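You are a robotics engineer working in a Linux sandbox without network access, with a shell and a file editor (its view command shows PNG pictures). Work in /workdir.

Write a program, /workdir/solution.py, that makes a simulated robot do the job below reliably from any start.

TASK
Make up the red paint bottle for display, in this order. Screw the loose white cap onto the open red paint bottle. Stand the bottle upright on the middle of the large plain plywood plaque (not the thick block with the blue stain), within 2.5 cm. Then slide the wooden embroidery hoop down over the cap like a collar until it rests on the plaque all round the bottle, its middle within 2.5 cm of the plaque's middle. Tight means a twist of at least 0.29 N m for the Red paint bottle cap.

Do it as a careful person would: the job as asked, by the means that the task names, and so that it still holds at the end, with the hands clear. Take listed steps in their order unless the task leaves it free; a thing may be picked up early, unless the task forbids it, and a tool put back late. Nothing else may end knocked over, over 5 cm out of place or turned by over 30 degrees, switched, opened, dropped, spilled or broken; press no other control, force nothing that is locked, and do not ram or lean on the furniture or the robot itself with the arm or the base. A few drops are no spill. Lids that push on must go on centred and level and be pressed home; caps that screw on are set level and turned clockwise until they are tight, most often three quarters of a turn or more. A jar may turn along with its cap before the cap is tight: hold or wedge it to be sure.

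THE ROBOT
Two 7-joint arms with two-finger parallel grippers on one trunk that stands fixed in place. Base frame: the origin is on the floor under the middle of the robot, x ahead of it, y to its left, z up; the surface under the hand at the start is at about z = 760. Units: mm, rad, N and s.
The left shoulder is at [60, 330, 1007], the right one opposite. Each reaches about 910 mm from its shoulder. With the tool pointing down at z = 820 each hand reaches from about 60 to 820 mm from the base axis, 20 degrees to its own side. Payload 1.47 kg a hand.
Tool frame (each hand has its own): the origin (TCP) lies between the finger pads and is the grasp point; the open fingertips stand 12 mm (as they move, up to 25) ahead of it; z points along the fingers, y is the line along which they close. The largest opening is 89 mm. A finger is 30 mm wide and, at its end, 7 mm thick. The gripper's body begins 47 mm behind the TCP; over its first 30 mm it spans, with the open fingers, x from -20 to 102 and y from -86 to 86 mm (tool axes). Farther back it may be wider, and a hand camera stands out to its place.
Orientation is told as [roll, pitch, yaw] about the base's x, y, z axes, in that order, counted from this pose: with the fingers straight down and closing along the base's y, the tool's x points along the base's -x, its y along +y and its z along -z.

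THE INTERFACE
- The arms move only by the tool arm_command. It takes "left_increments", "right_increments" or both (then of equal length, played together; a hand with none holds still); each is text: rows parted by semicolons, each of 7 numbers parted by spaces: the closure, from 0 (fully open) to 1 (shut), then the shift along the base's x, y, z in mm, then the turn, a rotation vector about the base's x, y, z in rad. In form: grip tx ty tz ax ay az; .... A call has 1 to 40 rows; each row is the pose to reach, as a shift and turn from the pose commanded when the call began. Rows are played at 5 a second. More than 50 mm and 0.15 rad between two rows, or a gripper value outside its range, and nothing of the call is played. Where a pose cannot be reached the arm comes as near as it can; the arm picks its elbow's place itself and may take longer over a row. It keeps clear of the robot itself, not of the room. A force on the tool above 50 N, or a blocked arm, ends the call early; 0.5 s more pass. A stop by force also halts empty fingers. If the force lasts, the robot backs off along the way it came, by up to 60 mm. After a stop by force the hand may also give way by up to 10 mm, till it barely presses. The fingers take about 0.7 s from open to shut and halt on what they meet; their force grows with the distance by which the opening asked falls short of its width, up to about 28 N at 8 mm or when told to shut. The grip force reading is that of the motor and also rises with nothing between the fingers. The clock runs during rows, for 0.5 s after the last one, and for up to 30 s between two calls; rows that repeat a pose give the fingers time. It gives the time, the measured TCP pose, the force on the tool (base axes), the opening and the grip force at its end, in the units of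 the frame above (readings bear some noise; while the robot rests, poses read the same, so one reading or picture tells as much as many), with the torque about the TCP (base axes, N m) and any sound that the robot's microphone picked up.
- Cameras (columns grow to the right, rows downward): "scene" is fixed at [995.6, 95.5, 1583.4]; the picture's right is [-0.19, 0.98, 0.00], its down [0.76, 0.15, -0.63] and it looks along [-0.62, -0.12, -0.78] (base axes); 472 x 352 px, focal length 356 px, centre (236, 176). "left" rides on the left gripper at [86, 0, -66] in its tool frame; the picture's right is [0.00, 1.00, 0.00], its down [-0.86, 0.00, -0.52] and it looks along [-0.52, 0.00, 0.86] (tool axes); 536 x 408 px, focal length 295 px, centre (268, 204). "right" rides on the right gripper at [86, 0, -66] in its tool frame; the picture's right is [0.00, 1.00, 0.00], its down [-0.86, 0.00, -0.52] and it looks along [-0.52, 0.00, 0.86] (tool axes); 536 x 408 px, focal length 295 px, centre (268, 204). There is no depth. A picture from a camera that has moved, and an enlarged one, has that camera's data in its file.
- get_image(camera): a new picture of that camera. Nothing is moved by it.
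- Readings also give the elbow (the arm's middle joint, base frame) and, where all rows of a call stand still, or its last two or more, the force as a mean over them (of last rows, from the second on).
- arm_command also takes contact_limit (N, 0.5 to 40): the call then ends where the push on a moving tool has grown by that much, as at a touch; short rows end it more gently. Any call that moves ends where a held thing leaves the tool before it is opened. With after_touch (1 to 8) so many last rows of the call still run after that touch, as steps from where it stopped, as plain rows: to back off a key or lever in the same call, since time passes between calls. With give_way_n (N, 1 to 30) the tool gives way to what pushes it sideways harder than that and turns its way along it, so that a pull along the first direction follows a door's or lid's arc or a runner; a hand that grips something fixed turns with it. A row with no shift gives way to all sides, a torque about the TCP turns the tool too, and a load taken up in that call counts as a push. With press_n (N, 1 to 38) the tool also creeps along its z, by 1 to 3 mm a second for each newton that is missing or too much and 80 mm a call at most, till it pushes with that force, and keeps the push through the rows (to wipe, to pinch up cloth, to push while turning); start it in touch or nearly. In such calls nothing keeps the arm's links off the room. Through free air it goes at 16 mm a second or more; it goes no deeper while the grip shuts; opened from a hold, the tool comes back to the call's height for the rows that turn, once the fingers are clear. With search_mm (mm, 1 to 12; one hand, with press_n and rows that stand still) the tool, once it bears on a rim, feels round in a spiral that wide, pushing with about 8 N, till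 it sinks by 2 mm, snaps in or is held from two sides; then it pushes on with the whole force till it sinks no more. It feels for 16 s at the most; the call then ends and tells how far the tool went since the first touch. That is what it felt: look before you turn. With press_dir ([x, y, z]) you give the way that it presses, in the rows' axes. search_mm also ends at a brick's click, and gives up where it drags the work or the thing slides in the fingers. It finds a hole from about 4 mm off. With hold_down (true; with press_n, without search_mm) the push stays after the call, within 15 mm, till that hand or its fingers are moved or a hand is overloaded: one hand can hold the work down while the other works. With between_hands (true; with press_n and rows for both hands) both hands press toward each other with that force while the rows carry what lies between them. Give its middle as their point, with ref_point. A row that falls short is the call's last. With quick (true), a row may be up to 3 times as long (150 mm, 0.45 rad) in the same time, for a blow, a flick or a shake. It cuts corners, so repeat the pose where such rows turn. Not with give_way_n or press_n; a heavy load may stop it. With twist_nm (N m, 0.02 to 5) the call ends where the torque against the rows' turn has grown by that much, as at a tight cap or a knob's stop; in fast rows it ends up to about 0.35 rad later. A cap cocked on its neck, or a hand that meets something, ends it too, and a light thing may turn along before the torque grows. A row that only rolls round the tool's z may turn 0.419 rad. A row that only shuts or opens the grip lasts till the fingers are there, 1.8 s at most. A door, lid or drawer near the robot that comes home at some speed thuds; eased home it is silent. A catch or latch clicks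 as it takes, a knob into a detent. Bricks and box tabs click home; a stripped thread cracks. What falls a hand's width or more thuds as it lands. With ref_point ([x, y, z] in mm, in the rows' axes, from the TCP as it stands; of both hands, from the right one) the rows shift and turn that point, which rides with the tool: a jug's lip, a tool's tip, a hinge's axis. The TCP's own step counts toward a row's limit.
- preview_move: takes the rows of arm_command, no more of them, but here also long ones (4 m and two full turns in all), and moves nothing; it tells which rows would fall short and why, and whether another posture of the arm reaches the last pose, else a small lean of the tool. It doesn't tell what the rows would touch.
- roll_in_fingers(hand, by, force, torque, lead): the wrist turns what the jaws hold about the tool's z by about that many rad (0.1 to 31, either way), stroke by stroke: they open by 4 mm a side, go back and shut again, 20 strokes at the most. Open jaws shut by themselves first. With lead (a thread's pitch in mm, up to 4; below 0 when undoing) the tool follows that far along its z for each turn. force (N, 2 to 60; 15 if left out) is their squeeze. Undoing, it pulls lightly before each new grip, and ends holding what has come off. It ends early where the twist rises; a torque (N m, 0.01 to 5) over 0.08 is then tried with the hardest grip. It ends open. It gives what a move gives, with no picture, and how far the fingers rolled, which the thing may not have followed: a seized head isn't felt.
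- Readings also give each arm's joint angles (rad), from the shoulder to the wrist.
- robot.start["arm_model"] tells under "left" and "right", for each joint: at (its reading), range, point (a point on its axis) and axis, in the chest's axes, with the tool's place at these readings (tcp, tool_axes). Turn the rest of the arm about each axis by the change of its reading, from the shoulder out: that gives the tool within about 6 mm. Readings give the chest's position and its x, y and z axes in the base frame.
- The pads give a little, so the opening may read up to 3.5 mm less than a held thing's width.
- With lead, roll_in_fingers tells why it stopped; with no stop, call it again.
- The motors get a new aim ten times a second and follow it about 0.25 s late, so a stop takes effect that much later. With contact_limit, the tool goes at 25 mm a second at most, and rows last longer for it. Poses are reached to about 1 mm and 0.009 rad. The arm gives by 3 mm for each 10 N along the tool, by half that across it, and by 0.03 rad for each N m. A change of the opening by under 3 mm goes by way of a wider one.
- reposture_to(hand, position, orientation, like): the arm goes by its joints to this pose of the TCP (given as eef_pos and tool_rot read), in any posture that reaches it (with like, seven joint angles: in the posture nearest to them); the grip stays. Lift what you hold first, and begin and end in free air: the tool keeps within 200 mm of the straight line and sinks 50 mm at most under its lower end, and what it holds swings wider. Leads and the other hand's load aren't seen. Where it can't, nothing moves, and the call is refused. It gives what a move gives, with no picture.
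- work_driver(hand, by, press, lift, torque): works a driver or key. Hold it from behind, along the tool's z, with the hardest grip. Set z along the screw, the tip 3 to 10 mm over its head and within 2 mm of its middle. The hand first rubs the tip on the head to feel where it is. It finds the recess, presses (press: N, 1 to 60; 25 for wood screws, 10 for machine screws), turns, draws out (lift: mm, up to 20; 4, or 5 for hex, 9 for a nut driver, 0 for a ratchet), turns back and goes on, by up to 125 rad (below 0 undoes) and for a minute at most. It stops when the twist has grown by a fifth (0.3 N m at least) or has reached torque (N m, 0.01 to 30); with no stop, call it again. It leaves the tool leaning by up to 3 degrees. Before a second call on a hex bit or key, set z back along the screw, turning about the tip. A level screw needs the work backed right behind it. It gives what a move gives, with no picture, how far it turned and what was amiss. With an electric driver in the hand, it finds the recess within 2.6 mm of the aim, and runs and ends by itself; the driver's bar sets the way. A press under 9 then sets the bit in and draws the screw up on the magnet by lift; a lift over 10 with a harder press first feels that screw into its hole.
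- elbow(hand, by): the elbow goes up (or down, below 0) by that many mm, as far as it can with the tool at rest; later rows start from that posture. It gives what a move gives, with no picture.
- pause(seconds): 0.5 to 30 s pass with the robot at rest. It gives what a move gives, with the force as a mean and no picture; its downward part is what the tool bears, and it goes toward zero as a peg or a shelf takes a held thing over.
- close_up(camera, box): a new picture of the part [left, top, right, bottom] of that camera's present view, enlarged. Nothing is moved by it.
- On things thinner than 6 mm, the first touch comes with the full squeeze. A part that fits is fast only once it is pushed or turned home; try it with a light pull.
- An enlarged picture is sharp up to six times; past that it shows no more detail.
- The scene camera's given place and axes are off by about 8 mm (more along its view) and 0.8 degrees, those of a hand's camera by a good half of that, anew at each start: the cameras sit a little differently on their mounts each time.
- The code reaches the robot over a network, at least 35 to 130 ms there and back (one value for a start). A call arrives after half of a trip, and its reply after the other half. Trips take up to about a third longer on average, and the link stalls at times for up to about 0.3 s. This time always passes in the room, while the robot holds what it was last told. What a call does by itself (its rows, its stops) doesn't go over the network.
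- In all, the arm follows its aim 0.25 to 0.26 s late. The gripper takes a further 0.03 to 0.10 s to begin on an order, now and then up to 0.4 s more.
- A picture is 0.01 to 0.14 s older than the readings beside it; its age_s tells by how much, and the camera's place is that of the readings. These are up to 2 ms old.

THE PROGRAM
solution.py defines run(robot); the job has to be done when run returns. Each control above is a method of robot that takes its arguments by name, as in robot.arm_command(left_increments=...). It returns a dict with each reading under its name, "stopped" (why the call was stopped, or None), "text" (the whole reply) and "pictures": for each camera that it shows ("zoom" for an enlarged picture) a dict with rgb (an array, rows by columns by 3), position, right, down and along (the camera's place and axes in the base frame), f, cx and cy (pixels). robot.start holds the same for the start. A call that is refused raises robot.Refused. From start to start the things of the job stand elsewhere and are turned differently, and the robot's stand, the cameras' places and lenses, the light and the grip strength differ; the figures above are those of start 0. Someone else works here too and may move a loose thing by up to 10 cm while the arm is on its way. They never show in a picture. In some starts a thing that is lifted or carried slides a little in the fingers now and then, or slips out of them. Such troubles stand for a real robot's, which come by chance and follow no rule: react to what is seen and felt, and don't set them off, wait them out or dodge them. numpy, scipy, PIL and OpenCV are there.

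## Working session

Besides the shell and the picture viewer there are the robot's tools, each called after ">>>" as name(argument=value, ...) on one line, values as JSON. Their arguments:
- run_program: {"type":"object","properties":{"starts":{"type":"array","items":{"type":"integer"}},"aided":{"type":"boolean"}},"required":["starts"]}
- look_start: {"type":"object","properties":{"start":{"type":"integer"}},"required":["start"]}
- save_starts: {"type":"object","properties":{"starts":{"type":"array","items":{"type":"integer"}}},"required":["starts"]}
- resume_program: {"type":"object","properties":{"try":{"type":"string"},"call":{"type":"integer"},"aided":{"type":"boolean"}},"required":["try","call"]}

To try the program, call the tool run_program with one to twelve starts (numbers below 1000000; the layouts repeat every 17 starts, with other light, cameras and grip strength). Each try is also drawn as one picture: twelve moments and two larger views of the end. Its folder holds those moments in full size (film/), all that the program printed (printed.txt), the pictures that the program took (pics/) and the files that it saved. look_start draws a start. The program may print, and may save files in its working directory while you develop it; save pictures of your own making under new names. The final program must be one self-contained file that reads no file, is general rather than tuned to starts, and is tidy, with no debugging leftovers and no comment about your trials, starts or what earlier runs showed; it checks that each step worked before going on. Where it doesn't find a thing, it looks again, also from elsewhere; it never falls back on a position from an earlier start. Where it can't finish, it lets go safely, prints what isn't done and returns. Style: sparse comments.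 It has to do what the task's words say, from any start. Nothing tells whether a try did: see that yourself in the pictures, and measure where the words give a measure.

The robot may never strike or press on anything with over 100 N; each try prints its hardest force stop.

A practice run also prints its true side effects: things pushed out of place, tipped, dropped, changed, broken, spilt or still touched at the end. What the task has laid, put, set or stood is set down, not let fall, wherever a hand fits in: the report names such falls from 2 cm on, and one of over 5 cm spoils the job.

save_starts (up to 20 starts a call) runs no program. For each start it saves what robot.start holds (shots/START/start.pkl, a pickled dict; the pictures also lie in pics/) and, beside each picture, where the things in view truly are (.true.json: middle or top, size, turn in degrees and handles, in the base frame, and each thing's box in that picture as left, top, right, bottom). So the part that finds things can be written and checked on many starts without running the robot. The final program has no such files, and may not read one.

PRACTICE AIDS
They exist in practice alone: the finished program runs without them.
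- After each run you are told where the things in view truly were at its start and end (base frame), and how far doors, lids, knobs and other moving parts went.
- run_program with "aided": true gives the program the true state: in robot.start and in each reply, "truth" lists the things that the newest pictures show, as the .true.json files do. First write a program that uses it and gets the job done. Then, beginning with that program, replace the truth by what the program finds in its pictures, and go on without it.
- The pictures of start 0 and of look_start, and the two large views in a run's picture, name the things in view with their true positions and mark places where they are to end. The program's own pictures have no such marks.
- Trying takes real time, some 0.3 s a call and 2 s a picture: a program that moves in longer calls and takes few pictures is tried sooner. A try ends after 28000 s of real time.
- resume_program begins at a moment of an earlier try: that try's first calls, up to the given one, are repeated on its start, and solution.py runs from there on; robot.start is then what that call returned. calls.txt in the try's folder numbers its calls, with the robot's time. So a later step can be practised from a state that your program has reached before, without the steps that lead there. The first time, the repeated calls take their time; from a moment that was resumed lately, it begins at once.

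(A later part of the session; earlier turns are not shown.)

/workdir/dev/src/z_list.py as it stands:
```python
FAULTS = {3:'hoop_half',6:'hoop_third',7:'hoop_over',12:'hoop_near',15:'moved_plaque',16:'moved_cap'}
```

>>> run_program(starts=[3,6,7,12,15,16], aided=true)

```text
start 3: the program ran to its end; ended at 348 s after 246 calls; force stops 0; side effects: none; picture: runs/019_start3/film.png
truly, at the start (base frame, mm): red paint bottle middle [313.0, -48.0, 803.0], turned 60.0 degrees; plywood plaque middle [745.0, 1.0, 764.0], turned -164.0 degrees; embroidery hoop middle [317.0, 153.0, 765.0], turned -148.0 degrees; Red paint bottle cap middle [370.0, -150.0, 767.0], turned -90.0 degrees; cream mount board middle [500.0, -250.0, 761.0], turned -81.0 degrees; rubber stamp middle [490.0, -385.0, 774.0], turned -104.0 degrees; brad tin lid middle [606.0, 222.0, 777.0], turned -138.0 degrees; brad middle [600.0, 199.0, 768.0], turned 75.0 degrees; grey mount board middle [595.0, -250.0, 761.0], turned -97.0 degrees; round brad tin middle [606.0, 222.0, 769.0], turned -138.0 degrees; ink pad middle [620.0, -385.0, 768.0], turned -90.0 degrees; airmail envelope pack middle [648.0, 315.0, 768.0], turned -156.0 degrees; green brad card middle [676.0, 257.0, 763.0], turned -151.0 degrees; leather offcut middle [701.0, -221.0, 761.0], turned -70.0 degrees; single brad card middle [703.0, 218.0, 762.0], turned -81.0 degrees; yarn pompom middle [803.0, 222.0, 917.0], turned -91.0 degrees
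truly, at the end (base frame, mm): red paint bottle middle [744.0, 0.0, 812.0], turned 120.0 degrees; plywood plaque middle [745.0, 1.0, 764.0], turned -164.0 degrees; embroidery hoop middle [742.0, -3.0, 774.0], turned 139.0 degrees; rubber stamp middle [490.0, -385.0, 774.0], turned -104.0 degrees; plywood tag middle [500.0, -510.0, 762.0], turned -109.0 degrees; charm organiser right clip middle [555.0, 591.0, 788.0], turned to -0.0 degrees (shut 0.0, open 100.0); flower brad card middle [600.0, 469.0, 764.0], turned -90.0 degrees; small plywood blank middle [610.0, -504.0, 778.0], turned -65.0 degrees; ink pad middle [620.0, -385.0, 768.0], turned -90.0 degrees; small plywood blank middle [612.0, -502.0, 770.0], turned -57.0 degrees; small plywood blank middle [609.0, -503.0, 766.0], turned -55.0 degrees; cream mount board middle [500.0, -250.0, 761.0], turned -81.0 degrees; metal letter card middle [647.0, 372.0, 774.0], turned -131.0 degrees; striped brad card middle [633.0, 430.0, 766.0], turned 127.0 degrees; keepsake brad card middle [648.0, 365.0, 768.0], turned 80.0 degrees; airmail envelope pack middle [648.0, 315.0, 768.0], turned -156.0 degrees
truly, parts that move: right chest buckle turns from 170 (shut) to 0 (open) degrees: 22 at the start, 22 to 22 on the way, 22 at the end; charm organiser right clip turns from 0 (shut) to 100 (open) degrees: -0 at the start, -0 to -0 on the way, -0 at the end; right chest handle turns from -50 (shut) to 78 (open) degrees: 70 at the start, 70 to 70 on the way, 70 at the end; press lever turns from 0 (shut) to 95 (open) degrees: -0 at the start, -0 to -0 on the way, -0 at the end; UV lamp tray slides from 0 (shut) to 108 (open) mm: 0 at the start, 0 to 0 on the way, 0 at the end
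Trouble: the hoop slipped out of the fingers.
Trouble: the hoop slipped out of the fingers.
Trouble: the fingers found nothing to rest on beside the hoop.
The bottle is capped, stands on the plaque and wears the hoop.

start 6: the program ran to its end; ended at 387 s after 280 calls; force stops 0; side effects: hoop was dropped, not set down; picture: runs/019_start6/film.png
truly, at the start (base frame, mm): red paint bottle middle [450.0, -169.0, 803.0], turned -16.0 degrees; plywood plaque middle [818.0, 8.0, 764.0], turned 140.0 degrees; embroidery hoop middle [463.0, 135.0, 765.0], turned -17.0 degrees; Red paint bottle cap middle [570.0, -150.0, 767.0], turned -90.0 degrees
truly, at the end (base frame, mm): red paint bottle middle [823.0, 22.0, 812.0], turned -10.0 degrees; plywood plaque middle [824.0, 11.0, 764.0], turned 138.0 degrees; embroidery hoop middle [826.0, 12.0, 774.0], turned -72.0 degrees; rubber stamp middle [690.0, -385.0, 774.0], turned -104.0 degrees; plywood tag middle [700.0, -510.0, 762.0], turned -109.0 degrees
truly, parts that move: right chest buckle turns from 170 (shut) to 0 (open) degrees: 22 at the start, 22 to 22 on the way, 22 at the end; right chest handle turns from -50 (shut) to 78 (open) degrees: 70 at the start, 70 to 70 on the way, 70 at the end
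Trouble: the hoop is not where it was.
Trouble: the hoop slipped out of the fingers.
Trouble: the hoop slipped out of the fingers.
Trouble: the fingers did not get hold of the hoop.
Trouble: the fingers did not get hold of the hoop.
The bottle is capped, stands on the plaque and wears the hoop.

start 7: the program ran to its end; ended at 920 s after 741 calls; force stops 0; side effects: hoop was dropped, not set down; picture: runs/019_start7/film.png
truly, at the start (base frame, mm): red paint bottle middle [291.0, 7.0, 803.0], turned 170.0 degrees; plywood plaque middle [721.0, 22.0, 764.0], turned 175.0 degrees; embroidery hoop middle [381.0, 175.0, 765.0], turned -102.0 degrees; Red paint bottle cap middle [370.0, -150.0, 767.0], turned -90.0 degrees; brad middle [585.0, 209.0, 768.0], turned -116.0 degrees; brad middle [583.0, 219.0, 768.0], turned -72.0 degrees; brad tin lid middle [606.0, 222.0, 777.0], turned -138.0 degrees; brad middle [600.0, 199.0, 768.0], turned 75.0 degrees; cream mount board middle [500.0, -250.0, 761.0], turned -81.0 degrees; round brad tin middle [606.0, 222.0, 769.0], turned -138.0 degrees; brad middle [614.0, 199.0, 768.0], turned -69.0 degrees; grey mount board middle [595.0, -250.0, 761.0], turned -97.0 degrees; rubber stamp middle [490.0, -385.0, 774.0], turned -104.0 degrees; airmail envelope pack middle [648.0, 315.0, 768.0], turned -156.0 degrees; green brad card middle [676.0, 257.0, 763.0], turned -151.0 degrees; metal letter card middle [647.0, 372.0, 774.0], turned -131.0 degrees
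truly, at the end (base frame, mm): red paint bottle middle [718.0, 24.0, 812.0], turned -177.0 degrees; plywood plaque middle [719.0, 22.0, 764.0], turned 174.0 degrees; embroidery hoop middle [722.0, 21.0, 774.0], turned -175.0 degrees; rubber stamp middle [490.0, -385.0, 774.0], turned -104.0 degrees; plywood tag middle [500.0, -510.0, 762.0], turned -109.0 degrees; flower brad card middle [600.0, 469.0, 764.0], turned -90.0 degrees; small plywood blank middle [610.0, -504.0, 778.0], turned -65.0 degrees; ink pad middle [620.0, -385.0, 768.0], turned -90.0 degrees; small plywood blank middle [612.0, -502.0, 770.0], turned -57.0 degrees; small plywood blank middle [609.0, -503.0, 766.0], turned -55.0 degrees; cream mount board middle [500.0, -250.0, 761.0], turned -81.0 degrees; metal letter card middle [647.0, 372.0, 774.0], turned -131.0 degrees; striped brad card middle [633.0, 430.0, 766.0], turned 127.0 degrees; keepsake brad card middle [648.0, 365.0, 768.0], turned 80.0 degrees; airmail envelope pack middle [648.0, 315.0, 768.0], turned -156.0 degrees; heart key charm middle [669.0, 570.0, 791.0], turned -76.0 degrees
truly, parts that move: charm organiser lid turns from 0 (shut) to 165 (open) degrees: -0 at the start, -0 to -0 on the way, -0 at the end; right chest buckle turns from 170 (shut) to 0 (open) degrees: 22 at the start, 22 to 22 on the way, 22 at the end; right chest handle turns from -50 (shut) to 78 (open) degrees: 70 at the start, 70 to 70 on the way, 70 at the end; press lever turns from 0 (shut) to 95 (open) degrees: -0 at the start, -0 to -0 on the way, -0 at the end; charm organiser right clip turns from 0 (shut) to 100 (open) degrees: -0 at the start, -0 to -0 on the way, -0 at the end
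Trouble: the hoop slipped out of the fingers.
Trouble: the fingers did not get hold of the hoop.
Trouble: the fingers did not get hold of the hoop.
Trouble: the fingers did not get hold of the hoop.
Trouble: the fingers did not get hold of the hoop.
Trouble: the fingers did not get hold of the hoop.
Trouble: the fingers did not get hold of the hoop.
Trouble: the fingers did not get hold of the hoop.
Trouble: the fingers did not get hold of the hoop.
Trouble: the fingers did not get hold of the hoop.
Trouble: the fingers did not get hold of the hoop.
Trouble: the fingers did not get hold of the hoop.
Trouble: the fingers did not get hold of the hoop.
Trouble: the fingers did not get hold of the hoop.
Trouble: the fingers did not get hold of the hoop.
Trouble: the fingers did not get hold of the hoop.
Trouble: the fingers did not get hold of the hoop.
Trouble: the fingers did not get hold of the hoop.
Trouble: the fingers did not get hold of the hoop.
Trouble: the fingers did not get hold of the hoop.
Trouble: the fingers did not get hold of the hoop.
Trouble: the fingers did not get hold of the hoop.
The bottle is capped, stands on the plaque and wears the hoop.

start 12: the program ran to its end; ended at 380 s after 271 calls; force stops 0; side effects: none; picture: runs/019_start12/film.png
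truly, at the start (base frame, mm): red paint bottle middle [591.0, 35.0, 803.0], turned -75.0 degrees; plywood plaque middle [719.0, 89.0, 764.0], turned -52.0 degrees; embroidery hoop middle [596.0, 308.0, 765.0], turned -86.0 degrees; Red paint bottle cap middle [620.0, -200.0, 767.0], turned -90.0 degrees
truly, at the end (base frame, mm): red paint bottle middle [719.0, 88.0, 812.0], turned -72.0 degrees; plywood plaque middle [719.0, 89.0, 764.0], turned -52.0 degrees; embroidery hoop middle [723.0, 87.0, 774.0], turned -85.0 degrees; rubber stamp middle [740.0, -435.0, 774.0], turned -104.0 degrees
truly, parts that move: charm organiser right clip turns from 0 (shut) to 100 (open) degrees: -0 at the start, -0 to -0 on the way, -0 at the end; charm organiser lid turns from 0 (shut) to 165 (open) degrees: -0 at the start, -0 to -0 on the way, -0 at the end; right chest buckle turns from 170 (shut) to 0 (open) degrees: 22 at the start, 22 to 22 on the way, 22 at the end
Trouble: the hoop slipped out of the fingers.
Trouble: the hoop slipped out of the fingers.
Trouble: the hoop slipped out of the fingers.
Trouble: the hoop slipped out of the fingers.
The bottle is capped, stands on the plaque and wears the hoop.

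start 15: the program ran to its end; ended at 260 s after 168 calls; force stops 0; side effects: none; picture: runs/019_start15/film.png
truly, at the start (base frame, mm): red paint bottle middle [415.0, 49.0, 803.0], turned -170.0 degrees; plywood plaque middle [754.0, 60.0, 764.0], turned 20.0 degrees; embroidery hoop middle [442.0, 253.0, 765.0], turned -107.0 degrees; Red paint bottle cap middle [570.0, -100.0, 767.0], turned -90.0 degrees
truly, at the end (base frame, mm): red paint bottle middle [754.0, 61.0, 812.0], turned 145.0 degrees; plywood plaque middle [754.0, 60.0, 764.0], turned 20.0 degrees; embroidery hoop middle [757.0, 62.0, 774.0], turned -89.0 degrees; rubber stamp middle [690.0, -335.0, 774.0], turned -104.0 degrees; plywood tag middle [700.0, -460.0, 762.0], turned -109.0 degrees
truly, parts that move: charm organiser right clip turns from 0 (shut) to 100 (open) degrees: -0 at the start, -0 to -0 on the way, -0 at the end; right chest handle turns from -50 (shut) to 78 (open) degrees: 70 at the start, 70 to 70 on the way, 70 at the end
The bottle is capped, stands on the plaque and wears the hoop.

start 16: the program ran to its end; ended at 324 s after 217 calls; force stops 0; side effects: none; picture: runs/019_start16/film.png
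truly, at the start (base frame, mm): red paint bottle middle [354.0, 66.0, 803.0], turned -61.0 degrees; plywood plaque middle [859.0, 53.0, 764.0], turned 0.0 degrees; embroidery hoop middle [493.0, 309.0, 765.0], turned -58.0 degrees; Red paint bottle cap middle [520.0, -150.0, 767.0], turned -90.0 degrees
truly, at the end (base frame, mm): red paint bottle middle [860.0, 52.0, 812.0], turned -6.0 degrees; plywood plaque middle [859.0, 53.0, 764.0], turned 0.0 degrees; embroidery hoop middle [859.0, 56.0, 774.0], turned -23.0 degrees; rubber stamp middle [640.0, -385.0, 774.0], turned -104.0 degrees; plywood tag middle [650.0, -510.0, 762.0], turned -109.0 degrees; cream mount board middle [650.0, -250.0, 761.0], turned -81.0 degrees; charm organiser right clip middle [705.0, 591.0, 788.0], turned to -0.0 degrees (shut 0.0, open 100.0)
truly, parts that move: charm organiser right clip turns from 0 (shut) to 100 (open) degrees: -0 at the start, -0 to -0 on the way, -0 at the end; right chest handle turns from -50 (shut) to 78 (open) degrees: 70 at the start, 70 to 70 on the way, 70 at the end; right chest buckle turns from 170 (shut) to 0 (open) degrees: 22 at the start, 22 to 22 on the way, 22 at the end
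Trouble: the cap is not as it was.
The bottle is capped, stands on the plaque and wears the hoop.
```

```bash
cd /workdir; ls; ls dev dev/src; wc -l dev/src/*; cat dev/build.sh dev/fb.sh dev/lg.sh
```

```text
dev
pics
runs
shots
solution.py
start0
dev:
base.py
build.sh
capdata.py
capheld.py
caplabels.pkl
capset.pkl
capset.py
capsheet.py
captest.py
ed.py
fb.sh
grip.png
hands.png
heldtest.py
k1.py
kin.py
lg.sh
m.png
mont.py
objs.png
off.py
old
plan_test.py
recs.py
scenes0.png
scenes12.png
scenes6.png
src
st.py
starttest.py
summ.py
summ2.py
sv.py
t.py
t2.py
vis.py

dev/src:
a_head.py
b_arm.py
c_view.py
d_things.py
e_eyes.py
f_job.py
z_dev.py
z_exp.py
z_fault.py
z_list.py
  101 dev/src/a_head.py
  230 dev/src/b_arm.py
  155 dev/src/c_view.py
  177 dev/src/d_things.py
  225 dev/src/e_eyes.py
  687 dev/src/f_job.py
  139 dev/src/z_dev.py
   64 dev/src/z_exp.py
   91 dev/src/z_fault.py
    1 dev/src/z_list.py
 1870 total
#!/bin/bash
# build.sh [extra dev parts...]
cd /workdir/dev/src; cat a_head.py b_arm.py c_view.py d_things.py e_eyes.py f_job.py "$@" > /workdir/solution.py
#!/bin/bash
# fb.sh "{0:'cap_high',...}"
cd /workdir; echo "FAULTS = $1" > dev/src/z_list.py; dev/build.sh z_dev.py z_list.py z_fault.py
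#!/bin/bash
# lg.sh run before after : context round troubles
for d in runs/$1*; do echo "== $d"; grep -B${2:-8} -A${3:-0} "PRINT Trouble\|PRINT Stopped" $d/log.txt | cut -c1-175; done
```

```bash
cd /workdir; cat dev/src/a_head.py dev/src/b_arm.py
```

```text
"""Cap the red paint bottle, stand it on the plywood plaque and collar it with the hoop."""
from collections import namedtuple

import cv2
import numpy as np
from scipy import ndimage
from scipy.spatial.transform import Rotation

# Lengths in mm. A thing's place is the middle of its underside.
TABLE = 760.0
BOTTLE_R, BOTTLE_H, NECK_R = 19.0, 86.0, 10.7
CAP_R, CAP_H, CAPPED_H, LOOSE_H = 14.1, 14.0, 89.5, 94.5
HOOP_R, TUBE_R = 59.6, 4.9
PLAQUE_SIZE, PLAQUE_H = (120.0, 80.0), 9.0
OPENING = 88.9
TIGHT, TWIST_AIM, PITCH = 0.29, 0.45, 3.0

UP = np.array([0.0, 0.0, 1.0])
TOOL_DOWN = np.diag([-1.0, 1.0, -1.0])
rad = np.radians
norm = np.linalg.norm


class Retry(Exception):
    """A step went wrong in a way that a new look and another go may mend."""


class Slip(Retry):
    """The load has left the fingers."""


class GiveUp(Exception):
    """The job cannot be finished."""


def wrap(a):
    return (a + np.pi) % (2 * np.pi) - np.pi


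def heading(a):
    return np.array([np.cos(a), np.sin(a), 0.0])


def bearing(v):
    return float(np.arctan2(v[1], v[0]))


def at_height(p, z):
    return np.array([p[0], p[1], z], float)


def apart(a, b):
    return float(np.hypot(a[0] - b[0], a[1] - b[1]))


def turn(v):
    return cv2.Rodrigues(np.array(v, float))[0]


def turn_between(a, b):
    return Rotation.from_matrix(b @ a.T).as_rotvec()


def levelling(axis):
    """The shortest turn that stands this axis upright."""
    w = np.cross(axis, UP)
    return w * np.arctan2(norm(w), axis[2]) / max(norm(w), 1e-9)


def aim(azimuth, tilt=0.0):
    """Tool axes for fingers leaning from straight down toward the azimuth, camera on top."""
    z = np.sin(tilt) * heading(azimuth) - np.cos(tilt) * UP
    x = np.cos(tilt) * heading(azimuth) + np.sin(tilt) * UP
    return np.column_stack([x, np.cross(z, x), z])


def tip_reach(width):
    """How far the fingertips stand ahead of the TCP at this opening."""
    return float(np.interp(width, [0, 10, 28, 38, 52, 70, OPENING],
                           [24.5, 24.5, 24.2, 23.6, 22.0, 18.3, 12.0]))


def hand_balls(p, R, width):
    """The hand as rows of x, y, z, radius."""
    w, tip = width / 2, tip_reach(width)
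    balls = [(0, 0, -70, 30), (0, 0, -110, 38), (0, 0, -160, 42), (0, 0, -210, 48),
             (90, 0, -84, 19), (60, 0, -104, 9), (-43, 0, -93, 19), (-43, 0, -108, 19)]
    for s in (-1, 1):
        balls += [(0, s * 28, -70, 27), (0, s * min(46 + w, 78), -43 - w / 3, 10),
                  (0, s * (w + 22), -34, 11), (0, s * (w + 8), -16, 13)]
        balls += [(x, s * (w + 4), tip - d, 7) for x in (-9, 9) for d in (6, 20)]
    balls = np.array(balls, float)
    return np.column_stack([p + balls[:, :3] @ R.T, balls[:, 3]])


def gap(a, b):
    if not len(a) or not len(b):
        return np.inf
    return float((norm(a[:, None, :3] - b[None, :, :3], axis=2) - a[:, 3:] - b[:, 3]).min())


class Arm:
    """Kinematics of one arm, for choosing postures."""

    def __init__(self, start, name):
        model = start["arm_model"][name]
        axes, origin = np.array(start["chest axes"]).T, np.array(start["chest position"])
        self.at, self.limits = np.array(model["at"]), np.array(model["range"])
        self.points = np.array(model["point"]) @ axes.T + origin
        self.axes = np.array(model["axis"]) @ axes.T
        self.axes /= norm(self.axes, axis=1)[:, None]
        self.tcp = axes @ np.array(model["tcp"]) + origin
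        self.tool = axes @ np.array(model["tool_axes"]).T
        self.shoulder = self.points[1]
        self.sense = np.sign(self.axes[0, 2])

    def forward(self, q):
        R, t = np.eye(3), np.zeros(3)
        points, axes = np.empty((7, 3)), np.empty((7, 3))
        for i in range(7):
            points[i], axes[i] = R @ self.points[i] + t, R @ self.axes[i]
            R = R @ turn(self.axes[i] * (q[i] - self.at[i]))
            t = points[i] - R @ self.points[i]
        return R @ self.tcp + t, R @ self.tool, points, axes

    def balls(self, q):
        shoulder, elbow, wrist = self.forward(q)[2][[1, 3, 5]]
        line = np.vstack([np.linspace(shoulder, elbow, 5), np.linspace(elbow, wrist, 8)])
        return np.column_stack([line, np.full(len(line), 55.0)])

    def solve(self, p, R, q, steps=40):
        q = np.array(q, float)
        for _ in range(steps):
            p1, R1, points, axes = self.forward(q)
            error = np.r_[(p - p1) / 300, cv2.Rodrigues(R @ R1.T)[0].ravel()]
            if norm(error) < 2e-3:
                return q
            J = np.vstack([np.cross(axes, p1 - points).T / 300, axes.T])
            d = J.T @ np.linalg.solve(J @ J.T + 1e-3 * np.eye(6), error)
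            q = np.clip(q + d * min(1, 0.4 / np.abs(d).max()), *self.limits.T)
        return None

    def strain(self, q):
        """How awkward a posture is; infinite where it is unsafe."""
        if q is None:
            return np.inf
        tcp, _, points, _ = self.forward(q)
        elbow, wrist = points[3], points[5]
        margin = np.minimum(q - self.limits[:, 0], self.limits[:, 1] - q).min()
        stretch = norm(wrist - self.shoulder)
        trunk = min(apart(wrist, self.shoulder), apart(tcp, self.shoulder),
                    apart(wrist, (0, 0)), apart(wrist, self.shoulder * [1, -1, 1]))
        if (margin < 0.1 or stretch > 646 or trunk < 170 or q[3] > 2.85
                or wrist[2] < TABLE + 110 or elbow[2] < TABLE + 180 or apart(elbow, (0, 0)) < 160):
            return np.inf
        return (max(0, 0.6 - margin) * 3 + max(0, stretch - 600) / 30 + max(0, 280 - trunk) / 80
                + max(0, TABLE + 150 - wrist[2]) / 30 + 0.3 * abs(q[2]) + 0.1 * abs(q[4])
                + 2 * max(0, 0.3 - abs(q[5])))

    def posture(self, p, R):
        """An easy elbow-up posture for this pose, or None."""
        out = bearing(p - 247 * R[:, 2] - self.shoulder)
        roll = -self.sense * wrap(bearing(R[:, 0] + R[:, 2] * R[2, 0] / 2) - out)
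        seeds = [[self.sense * out, 0.3, 0, 1.8, 0, 1.0, roll]]
        if R[2, 2] > -0.5:
            seeds = [[self.sense * out + s * 0.3, 0.6, -s * 0.45, 2.1, s * 2.1, 1.3, -s * 2.6]
                     for s in (1, -1)]
        best = min((self.solve(p, R, q) for q in seeds), key=self.strain)
        return best if np.isfinite(self.strain(best)) else None

    def follow(self, q, poses):
        """The last posture and the worst strain on straight lines through these poses."""
        worst = self.strain(q)
        for p, R in poses:
            if not np.isfinite(worst):
                break
            p0, R0 = self.forward(q)[:2]
            w = turn_between(R0, R)
            n = int(max(norm(p - p0) / 70, norm(w) / 0.3)) + 1
            for k in range(1, n + 1):
                q = self.solve(p0 + (p - p0) * k / n, turn(w * k / n) @ R0, q, 12)
                worst = max(worst, self.strain(q))
                if not np.isfinite(worst):
                    break
        return q, worst


class Link:
    """The robot with its newest readings."""

    def __init__(self, robot):
        self.robot, self.now = robot, robot.start

    def call(self, control, **arguments):
        try:
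            reply = getattr(self.robot, control)(**arguments)
        except self.robot.Refused as refusal:
            raise Retry(f"{control} was refused ({refusal})") from None
        if "left_eef_pos" in reply:
            self.now = reply
        return reply

    def pause(self, seconds):
        self.call("pause", seconds=seconds)


class Hand:
    def __init__(self, link, name):
        self.link, self.name = link, name
        self.arm = Arm(link.now, name)
        self.closure = 0.0
        self.load = self.origin = self.grip_width = None

    def reading(self, key):
        return np.array(self.link.now[f"{self.name}_{key}"], float)

    @property
    def p(self):
        return self.reading("eef_pos")

    @property
    def R(self):
        return Rotation.from_euler("xyz", self.reading("tool_rot")).as_matrix() @ TOOL_DOWN

    @property
    def azimuth(self):
        return bearing(np.cross(UP, self.R[:, 1]))

    @property
    def width(self):
        return float(self.reading("width"))

    @property
    def balls(self):
        return np.vstack([hand_balls(self.p, self.R, self.width), self.arm.balls(self.reading("joint angles"))])

    @property
    def carried(self):
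        return self.load.moved(self.p, self.R, np.zeros(3))

    @property
    def gripping(self):
        return self.load is not None and self.width > self.grip_width - 4

    def note_load(self, thing):
        self.load = thing.moved(-self.p, self.R.T, self.p)

    def play(self, rows, **options):
        """Play rows of (closure, shift, turn); gives why the call stopped early, if it did."""
        text = ";".join(" ".join(f"{v:.4f}" for v in (c, *d, *w)) for c, d, w in rows)
        reply = self.link.call("arm_command", **{self.name + "_increments": text}, **options)
        self.closure = rows[-1][0]
        return reply["stopped"]

    def shift(self, d=(0, 0, 0), w=(0, 0, 0), speed=200.0, spin=0.65, ease=False, hold=0, **options):
        d, w = np.array(d, float), np.array(w, float)
        n = int(max(norm(d) / speed, norm(w) / spin) * 5 * (1.5 if ease else 1)) + 1
        s = np.arange(n + 1) / n
        if ease:
            s = s * s * (3 - 2 * s)
        s = np.r_[s, np.ones(hold)]
        for i in range(0, len(s) - 1, 40):
            stopped = self.play([(self.closure, d * t, w * t) for t in s[i + 1:i + 41] - s[i]], **options)
            if stopped:
                return stopped
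        return None

    def move(self, p, R=None, **options):
        """Go straight to this pose; gives why the hand is not there, if it is not."""
        for _ in range(2):
            stopped = self.shift(p - self.p, (0, 0, 0) if R is None else turn_between(self.R, R), **options)
            if stopped or norm(p - self.p) < 5:
                return stopped
        return "out of reach"

    def go(self, p, R=None, **options):
        stopped = self.move(p, R, **options)
        if stopped:
            raise Retry(f"the {self.name} hand did not get there ({stopped})")

    def settle(self, p, R, within=0.7):
        for _ in range(3):
            d, w = p - self.p, turn_between(self.R, R)
            if norm(d) < within and norm(w) < 0.012:
                break
            self.shift(0.6 * d, 0.6 * w)

    def touch(self, d, force=3.0, speed=12.0):
        """Feel along d; true where something was met."""
        return bool(self.shift(d, speed=speed, contact_limit=force))

    def open(self, width=OPENING):
        self.play([(float(np.clip(1 - width / OPENING, 0, 1)), (0, 0, 0), (0, 0, 0))] * 2)
        self.load = None

    def shut(self, expected):
        """Close the fingers; true where they hold something of about this width."""
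        self.play([(1.0, (0, 0, 0), (0, 0, 0))] * 2)
        self.origin, self.grip_width = (self.p, self.R), self.width
        return abs(self.width - expected) < 3.8

    def rise(self, z):
        if self.p[2] < z - 5:
            self.move(at_height(self.p, z))

    def travel(self, p, R, q):
        """Go through free air, high over the table, to this pose in a posture like q."""
        for lift in (TABLE + 190, TABLE + 250, TABLE + 320):
            self.rise(lift)
            over = at_height(p, max(p[2], lift))
            goal = self.arm.solve(over, R, q)
            if goal is None:
                over, goal = p, q
            now = self.reading("joint angles")
            way = [hand_balls(*self.arm.forward(now + (goal - now) * t)[:2], OPENING)
                   for t in np.linspace(0.1, 0.9, 9)]
            if min((b[:, 2] - b[:, 3]).min() for b in way) > TABLE + 125:
                break
        angles = Rotation.from_matrix(R @ TOOL_DOWN).as_euler("xyz")
        self.link.call("reposture_to", hand=self.name, position=over.tolist(),
                       orientation=angles.tolist(), like=goal.tolist())
        if norm(p - self.p) > 4:
            self.go(p, R)

    def park(self):
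        """Stand aside, with the camera on the middle of the table."""
        side = np.sign(self.arm.shoulder[1])
        p = at_height(self.arm.shoulder + (370, side * 100, 0), TABLE + 340)
        R = aim(-side * rad(55), rad(70))
        if norm(p - self.p) > 20:
            self.travel(p, R, self.arm.posture(p, R))
```

```bash
cd /workdir; sed -n 1,330p dev/src/f_job.py
```

```text
LEAN, SIDE_LEAN, SIDE_HEIGHT = rad(45), rad(78), 46.0
CAP_GRIP, STROKE, STANDOFF, CROSSING = 27.0, 0.6, 130.0, CAPPED_H + 26
WIDTHS = {"bottle": 2 * BOTTLE_R - 0.5, "cap": 2 * CAP_R + 0.4, "hoop": 2 * TUBE_R}
SPARE = {"bottle": 26.0, "cap": 22.0, "hoop": 22.0}
OUTWARD, CROSSWISE = (0, -15, 15, -30, 30, -50, 50), (-80, 80, -100, 100, -60, 60)
CENTRED = {"bottle": 12.0, "hoop": 9.0}
MOST_STEPS = 50

# inside: the thing's middle in the tool's axes. facing: a lying thing's axis from the hand's azimuth.
Grip = namedtuple("Grip", "tilt end_tilt inside facing")
Move = namedtuple("Move", "cost hand grip begin end q")
Capping = namedtuple("Capping", "cost azimuth q_left pick q_right")


def grips(thing, tipping=False):
    """The ways to take a thing, to carry it as it is or to tip it a quarter turn toward upright."""
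    def low(tilt, end_tilt, facing=None, side=0):
        height = (RADII[thing.kind] if thing.lying else MIDDLES[thing.kind]) - 0.7
        depth = {"bottle": 9, "cap": 4, "hoop": 3}[thing.kind] if tilt else height
        x = np.sign(tilt) * ((height - depth * np.cos(tilt)) / abs(np.sin(tilt)) - 15) if tilt else 0
        return Grip(tilt, end_tilt, np.array([x, side * HOOP_R, tip_reach(WIDTHS[thing.kind]) - depth]), facing)

    if tipping:
        return ([low(rad(55), rad(-35), np.pi), low(rad(-35), rad(55), 0.0)] if thing.lying
                else [low(rad(55), rad(-35))])
    if thing.kind == "bottle" and thing.upright:
        return [Grip(LEAN, LEAN, np.array([0.0, 0.0, 6.0]), None)]
    return [low(tilt, tilt, facing, side) for tilt in (LEAN, 0.0)
            for facing in ((0.0, np.pi) if thing.lying else (None,))
            for side in ((1, -1) if thing.kind == "hoop" else (0,))]


def grip_pose(middle, grip, azimuth, tilt):
    R = aim(azimuth, tilt)
    return middle - R @ grip.inside, R


def on_clasp(hoop, grip, R):
    return hoop.kind == "hoop" and abs(wrap(bearing(-R[:, 1] * grip.inside[1]) - hoop.yaw)) < rad(30)


def side_pose(bottle, azimuth):
    return bottle.p - 10 * heading(azimuth) + SIDE_HEIGHT * UP, aim(azimuth, SIDE_LEAN)


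class Planner:
    """Chooses hands, directions and free spots."""

    def __init__(self, eyes):
        self.eyes, self.things, (self.left, self.right) = eyes, eyes.things, eyes.hands
        self.failures = []

    def obstacles(self, kind):
        """What a hand that takes this thing must not touch, and what it had better keep off."""
        others = [thing.balls for name, thing in self.things.items() if name not in (kind, "plaque")]
        return np.vstack(others), np.vstack([self.eyes.clutter, self.things["plaque"].balls])

    def crowding(self, poses, width, obstacles, clutter):
        balls = np.vstack([hand_balls(p, R, width) for p, R in poses])
        room = gap(balls, obstacles)
        if room < 2:
            return np.inf
        return max(0, 22 - room) / 5 + min(max(0, 5 - gap(balls[balls[:, 2] < TABLE + 60], clutter)) / 10, 1.5)

    def reluctance(self, kind, hand, azimuth):
        return sum(weight for k, h, a, weight in self.failures
                   if (k, h) == (kind, hand) and abs(wrap(azimuth - a)) < rad(10))

    def move(self, thing, goal, lift=30, tipping=False):
        """The best way to take a thing so that its middle comes to the goal, or None."""
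        kind, (obstacles, clutter) = thing.kind, self.obstacles(thing.kind)
        tall = self.things["bottle"].balls if kind != "bottle" else np.zeros((0, 4))
        width, moves = WIDTHS[kind] + SPARE[kind], []
        for hand in (self.left, self.right):
            arm = hand.arm
            for grip in grips(thing, tipping):
                ends = []
                for swing in rad([] if tipping else CROSSWISE if thing.lying else OUTWARD):
                    end = bearing(goal - arm.shoulder) + swing
                    p, R = grip_pose(goal, grip, end, grip.end_tilt)
                    strain = arm.follow(arm.posture(p, R), [(p + lift * UP, R)])[1]
                    ends.append((strain + 0.3 * abs(swing) + 0.5 * (grip.tilt == 0) + self.reluctance(kind, hand, end)
                                 + self.crowding([(p, R)], width - 8, tall, clutter[:0]) / 2, end))
                swings = rad(np.arange(-180, 180, 20) if tipping else np.arange(-100, 101, 20))
                begins = (bearing(thing.middle - arm.shoulder) + swings if grip.facing is None
                          else [bearing(thing.axis) - grip.facing])
                for begin in begins if tipping or np.isfinite(min(ends)[0]) else ():
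                    p, R = grip_pose(thing.middle, grip, begin, grip.tilt)
                    way = [(p - d * R[:, 2], R) for d in (0, 40, 80, STANDOFF)]
                    if tipping:
                        over, R1 = grip_pose(goal, grip, begin, grip.end_tilt)
                        way += [(over - d * R1[:, 2], R1) for d in (0, 50, 100)]
                    cost = self.crowding(way, width, obstacles, clutter) + self.reluctance(kind, hand, begin)
                    if not np.isfinite(cost) or on_clasp(thing, grip, R):
                        continue
                    q = arm.posture(p, R)
                    cost += arm.follow(q, way[3:4])[1]
                    moves += [Move(cost + extra + 0.2 * abs(wrap(end - begin)), hand, grip, begin, end, q)
                              for extra, end in ([(0, begin)] if tipping else ends)]
        best = None
        for move in sorted((move for move in moves if np.isfinite(move.cost)), key=lambda move: move.cost)[:25]:
            if best is None or move.cost < best.cost:
                p, R = grip_pose(goal, move.grip, move.end, move.grip.end_tilt)
                strain = move.hand.arm.follow(move.q, [(p + 30 * UP, R), (p, R), (p - STANDOFF * R[:, 2], R)])[1]
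                if move.cost + strain / 2 < (best.cost if best else np.inf):
                    best = move._replace(cost=move.cost + strain / 2)
        return best

    def holds(self, bottle):
        """The ways for the left hand to hold this bottle while the right one caps it, the best first."""
        left, right, holds = self.left.arm, self.right.arm, []
        (obstacles, clutter), over = self.obstacles("bottle"), bottle.p + (BOTTLE_H + 15) * UP
        for azimuth in rad(np.arange(-135, -14, 15)):
            p, R = side_pose(bottle, azimuth)
            way = [(p + t * (25 * UP - 70 * heading(azimuth)), R) for t in (0, 0.5, 1)]
            cost = self.crowding(way, OPENING, obstacles, clutter) + self.reluctance("bottle", self.left, azimuth)
            if np.isfinite(cost):
                q_left, q_right = left.posture(p, R), right.posture(over, aim(azimuth))
                cost += left.follow(q_left, [way[2], (way[2][0] + 120 * UP, R)])[1] + 0.5 * abs(azimuth + rad(80))
                cost += right.follow(q_right, [(over, aim(azimuth + s * STROKE)) for s in (1, -1)])[1]
                holds.append(Capping(cost, azimuth, q_left, azimuth, q_right))
        return sorted((hold for hold in holds if np.isfinite(hold.cost)), key=lambda hold: hold.cost)

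    def capping(self, holds, cap):
        """The best of these holds together with a way to take the cap from the table, or None."""
        left, right, bottle, clutter = self.left.arm, self.right.arm, self.things["bottle"], self.obstacles("cap")[1]
        best, grip, over = None, cap.p + CAP_GRIP * UP, bottle.p + (BOTTLE_H + 15) * UP
        for hold in holds[:4]:
            around = np.vstack([bottle.balls, hand_balls(*side_pose(bottle, hold.azimuth), WIDTHS["bottle"]),
                                left.balls(hold.q_left)]) + (0, 0, 0, 8)
            around = np.vstack([around, self.things["hoop"].balls])
            for swing in sorted(rad(np.arange(-160, 161, 20)), key=lambda swing: abs(swing - STROKE)):
                R = aim(hold.azimuth + swing)
                cost = (hold.cost + 0.4 * abs(swing - STROKE) + self.reluctance("cap", self.right, hold.azimuth + swing)
                        + self.crowding([(grip + z * UP, R) for z in (0, 40, 80, STANDOFF)], 52, around, clutter))
                if cost < (best.cost if best else np.inf):
                    q, strain = right.follow(hold.q_right, [(over + 60 * UP, aim(hold.azimuth)),
                                                            (grip + STANDOFF * UP, R), (grip, R)])
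                    if cost + strain < (best.cost if best else np.inf):
                        best = hold._replace(cost=cost + strain, pick=hold.azimuth + swing, q_right=q)
        return best

    def tipping(self, thing):
        height = MIDDLES[thing.kind] if thing.lying else RADII[thing.kind]
        return self.move(thing, self.eyes.floor(thing.middle) + height * UP, tipping=True)

    def lookout(self, spot):
        """A hand with its pose and posture, over empty table, for a close look at this spot; or None."""
        bare = SPOTS[self.eyes.bare]
        for back in (70, 150, 240):
            for hand in sorted((self.left, self.right), key=lambda hand: apart(spot, hand.arm.shoulder)):
                for azimuth in bearing(spot - hand.arm.shoulder) + rad([0, 45, -45, 90, -90]):
                    p, R = at_height(spot - back * heading(azimuth), TABLE + 170), aim(azimuth, LEAN)
                    q = hand.arm.posture(p, R) if (norm((bare - p)[:, :2], axis=1) < 90).sum() > 25 else None
                    if q is not None:
                        return hand, p, R, q
        return None

    def free_spots(self, thing):
        """Shifts that take a thing to empty table within easy reach, the handiest first."""
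        clutter, shifts = self.eyes.clutter, []
        others = np.vstack([other.balls for kind, other in self.things.items() if kind != thing.kind])
        handy = (self.left.arm.shoulder + self.right.arm.shoulder) / 2 + (410, -170 if thing.kind == "cap" else -50, 0)
        spots = SPOTS[self.eyes.bare & (norm((SPOTS - handy)[:, :2], axis=1) < 330)]
        for spot in sorted(spots, key=lambda spot: apart(spot, handy) + 0.6 * apart(spot, thing.p)):
            shift = at_height(spot - thing.middle, TABLE - self.eyes.floor(thing.middle)[2])
            balls = thing.moved(shift).balls
            if (len(shifts) < 15 and norm(shift) > 40 and all(norm(shift - other) > 45 for other in shifts)
                    and gap(balls, clutter) > 15 and gap(balls, others) > (30 if thing.kind == "hoop" else 65)):
                shifts.append(shift)
        return shifts

    def relocation(self, thing, suits=lambda thing: True):
        """A move to a free spot that suits what comes next, with its shift; or None."""
        for shift in self.free_spots(thing):
            move = self.move(thing, thing.middle + shift)
            if move and suits(thing.moved(shift, turn(UP * (move.end - move.begin)))):
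                return move, shift
        return None


class Job:
    def __init__(self, robot):
        self.link = Link(robot)
        self.hands = self.left, self.right = Hand(self.link, "left"), Hand(self.link, "right")
        self.eyes = Eyes(self.link, self.hands)
        self.things, self.plan = self.eyes.things, Planner(self.eyes)
        self.tight, self.placed, self.attempt = False, set(), None

    def other(self, hand):
        return self.right if hand is self.left else self.left

    @property
    def top(self):
        return self.things["plaque"].p + PLAQUE_H * UP

    # Looking

    def survey(self, kinds=KINDS):
        views = self.eyes.all_views()
        for kind in kinds:
            if kind == "cap" and self.things["bottle"].capped:
                self.things.pop("cap", None)
            elif not self.eyes.find(views, kind) or self.doubtful(self.things[kind]):
                self.look_around(kind)
                views = self.eyes.all_views()

    def doubtful(self, thing):
        return (thing.kind == "bottle" and len(self.eyes.bottle_states) > 1
                or not thing.upright and thing.seen_from > CLOSE)

    def look_around(self, kind):
        """Look closely where a thing is thought to be, and at the rest of the table in turn."""
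        spots, visited = list(box((360, 560, 760, 940), (0, -250, 250), (TABLE,))), []
        while spots:
            guess = self.things[kind].p if kind in self.things else spots[0]
            spots.sort(key=lambda spot: apart(spot, guess))
            spot = spots.pop(0) if len(visited) > 12 or any(apart(guess, p) < 50 for p in visited) else guess
            visited.append(spot)
            lookout = self.plan.lookout(spot)
            if lookout:
                hand, p, R, q = lookout
                self.other(hand).park()
                hand.travel(p, R, q)
                if self.eyes.find(self.eyes.all_views(), kind):
                    return self.park()
        raise GiveUp(f"the {kind} is nowhere to be seen")

    def confirm(self, kind, hand, within):
        """Look closely at a thing, which must still be as it was planned for."""
        old = self.things[kind]
        if not self.eyes.locate(self.eyes.close_views(hand)[0], kind):
            self.eyes.doubts.append(old)
            raise Retry(f"the {kind} is not where it was")
        new = self.things[kind]
        if apart(new.middle, old.middle) > within or new.axis @ old.axis < 0.85:
            raise Retry(f"the {kind} is not as it was")
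        return new

    def follow_plaque(self, hand):
        """Make sure of the plaque while a hand carries something."""
        if not (self.eyes.locate(self.eyes.close_views(hand)[0], "plaque")
                or self.eyes.find(self.eyes.all_views(), "plaque")):
            raise Retry("the plaque is out of sight")

    # Carrying

    def park(self):
        upper, lower = sorted(self.hands, key=lambda hand: -hand.p[2])
        try:
            upper.park()
        except Retry:
            lower.park()
            upper.park()
        lower.park()

    def carry(self, hand, p, R=None, speed=110.0, **options):
        stopped = hand.move(p, R, speed=speed, spin=0.45, ease=True, **options)
        self.check_load(hand)
        if stopped:
            raise Retry(f"the {hand.load.kind} could not be carried on ({stopped})")

    def check_load(self, hand):
        self.things[hand.load.kind] = hand.carried
        if not hand.gripping:
            raise Slip(f"the {hand.load.kind} slipped out of the fingers")

    def measure_load(self, hand, *others):
        seen = self.eyes.held(hand, *others)
        self.check_load(hand)
        if not seen or hand.carried.tilt > rad(30):
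            raise Retry(f"the {hand.load.kind} sits askew in the fingers")

    def place_load(self, hand, p, azimuth=None, **options):
        """Bring the load's underside to this point, standing upright; gives the hand's pose for that."""
        thing = hand.carried
        change = turn(levelling(thing.axis) * (thing.tilt > rad(3.5)))
        if azimuth is not None:
            change = turn(UP * wrap(azimuth - hand.azimuth)) @ change
        goal = p + change @ (hand.p - thing.p), change @ hand.R
        self.carry(hand, *goal, **options)
        return goal

    def way(self, hand, p, R, z):
        """Poses at this height on the way to over the given one, each with the room round hand and load."""
        tall, w, way = self.other(hand).balls, turn_between(hand.R, R), []
        if hand.load.kind != "bottle":
            tall = np.vstack([tall, self.things["bottle"].balls])
        for t in np.linspace(0, 1, 17):
            pose = at_height(hand.p + (p - hand.p) * t, z), turn(w * t) @ hand.R
            balls = np.vstack([hand_balls(*pose, hand.width), hand.load.moved(*pose, np.zeros(3)).balls])
            way.append((pose, gap(balls, tall)))
        return way

    def draw_near(self, hand, p, R, lift):
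        """Carry the load low over the table as far as the way is free; true where that is all of it."""
        z = max(hand.origin[0][2] + lift, p[2] + min(lift, 17), hand.p[2])
        poses, rooms = zip(*self.way(hand, p, R, z))
        free = next((k for k, room in enumerate(rooms) if room < min(rooms[0] - 3, 40)), len(rooms))
        self.carry(hand, at_height(hand.p, z))
        if free > 2:
            self.carry(hand, *poses[free - 1])
        return free == len(rooms)

    def haul(self, hand, p, R, lift):
        """Carry the load until it hangs over this pose: low at first, higher where it must be."""
        if not self.draw_near(hand, p, R, lift):
            z = hand.p[2]
            while z < TABLE + 260 and min(room for _, room in self.way(hand, p, R, z)[1:]) < 12:
                z += 8
            self.carry(hand, at_height(hand.p, z))
            self.carry(hand, at_height(p, z), R)

    def pick(self, kind, move):
        hand, grip, begin = move.hand, move.grip, move.begin
        self.attempt = kind, hand, begin
        self.other(hand).park()
        standing, opening = kind == "bottle" and not self.things[kind].lying, WIDTHS[kind] + SPARE[kind]
        hand.open(OPENING if standing else opening)
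        p, R = grip_pose(self.things[kind].middle, grip, begin, grip.tilt)
        hand.travel(p - STANDOFF * R[:, 2], R, move.q)
        for within, back in ((30, 45), (10, 0))[:1 if kind == "cap" else 2]:
            thing = self.confirm(kind, hand, within)
            begin = begin if grip.facing is None else bearing(thing.axis) - grip.facing
            p, R = grip_pose(thing.middle, grip, begin, grip.tilt)
            if on_clasp(thing, grip, R):
                raise Retry("the hoop's clasp is in the way")
            if back:
```

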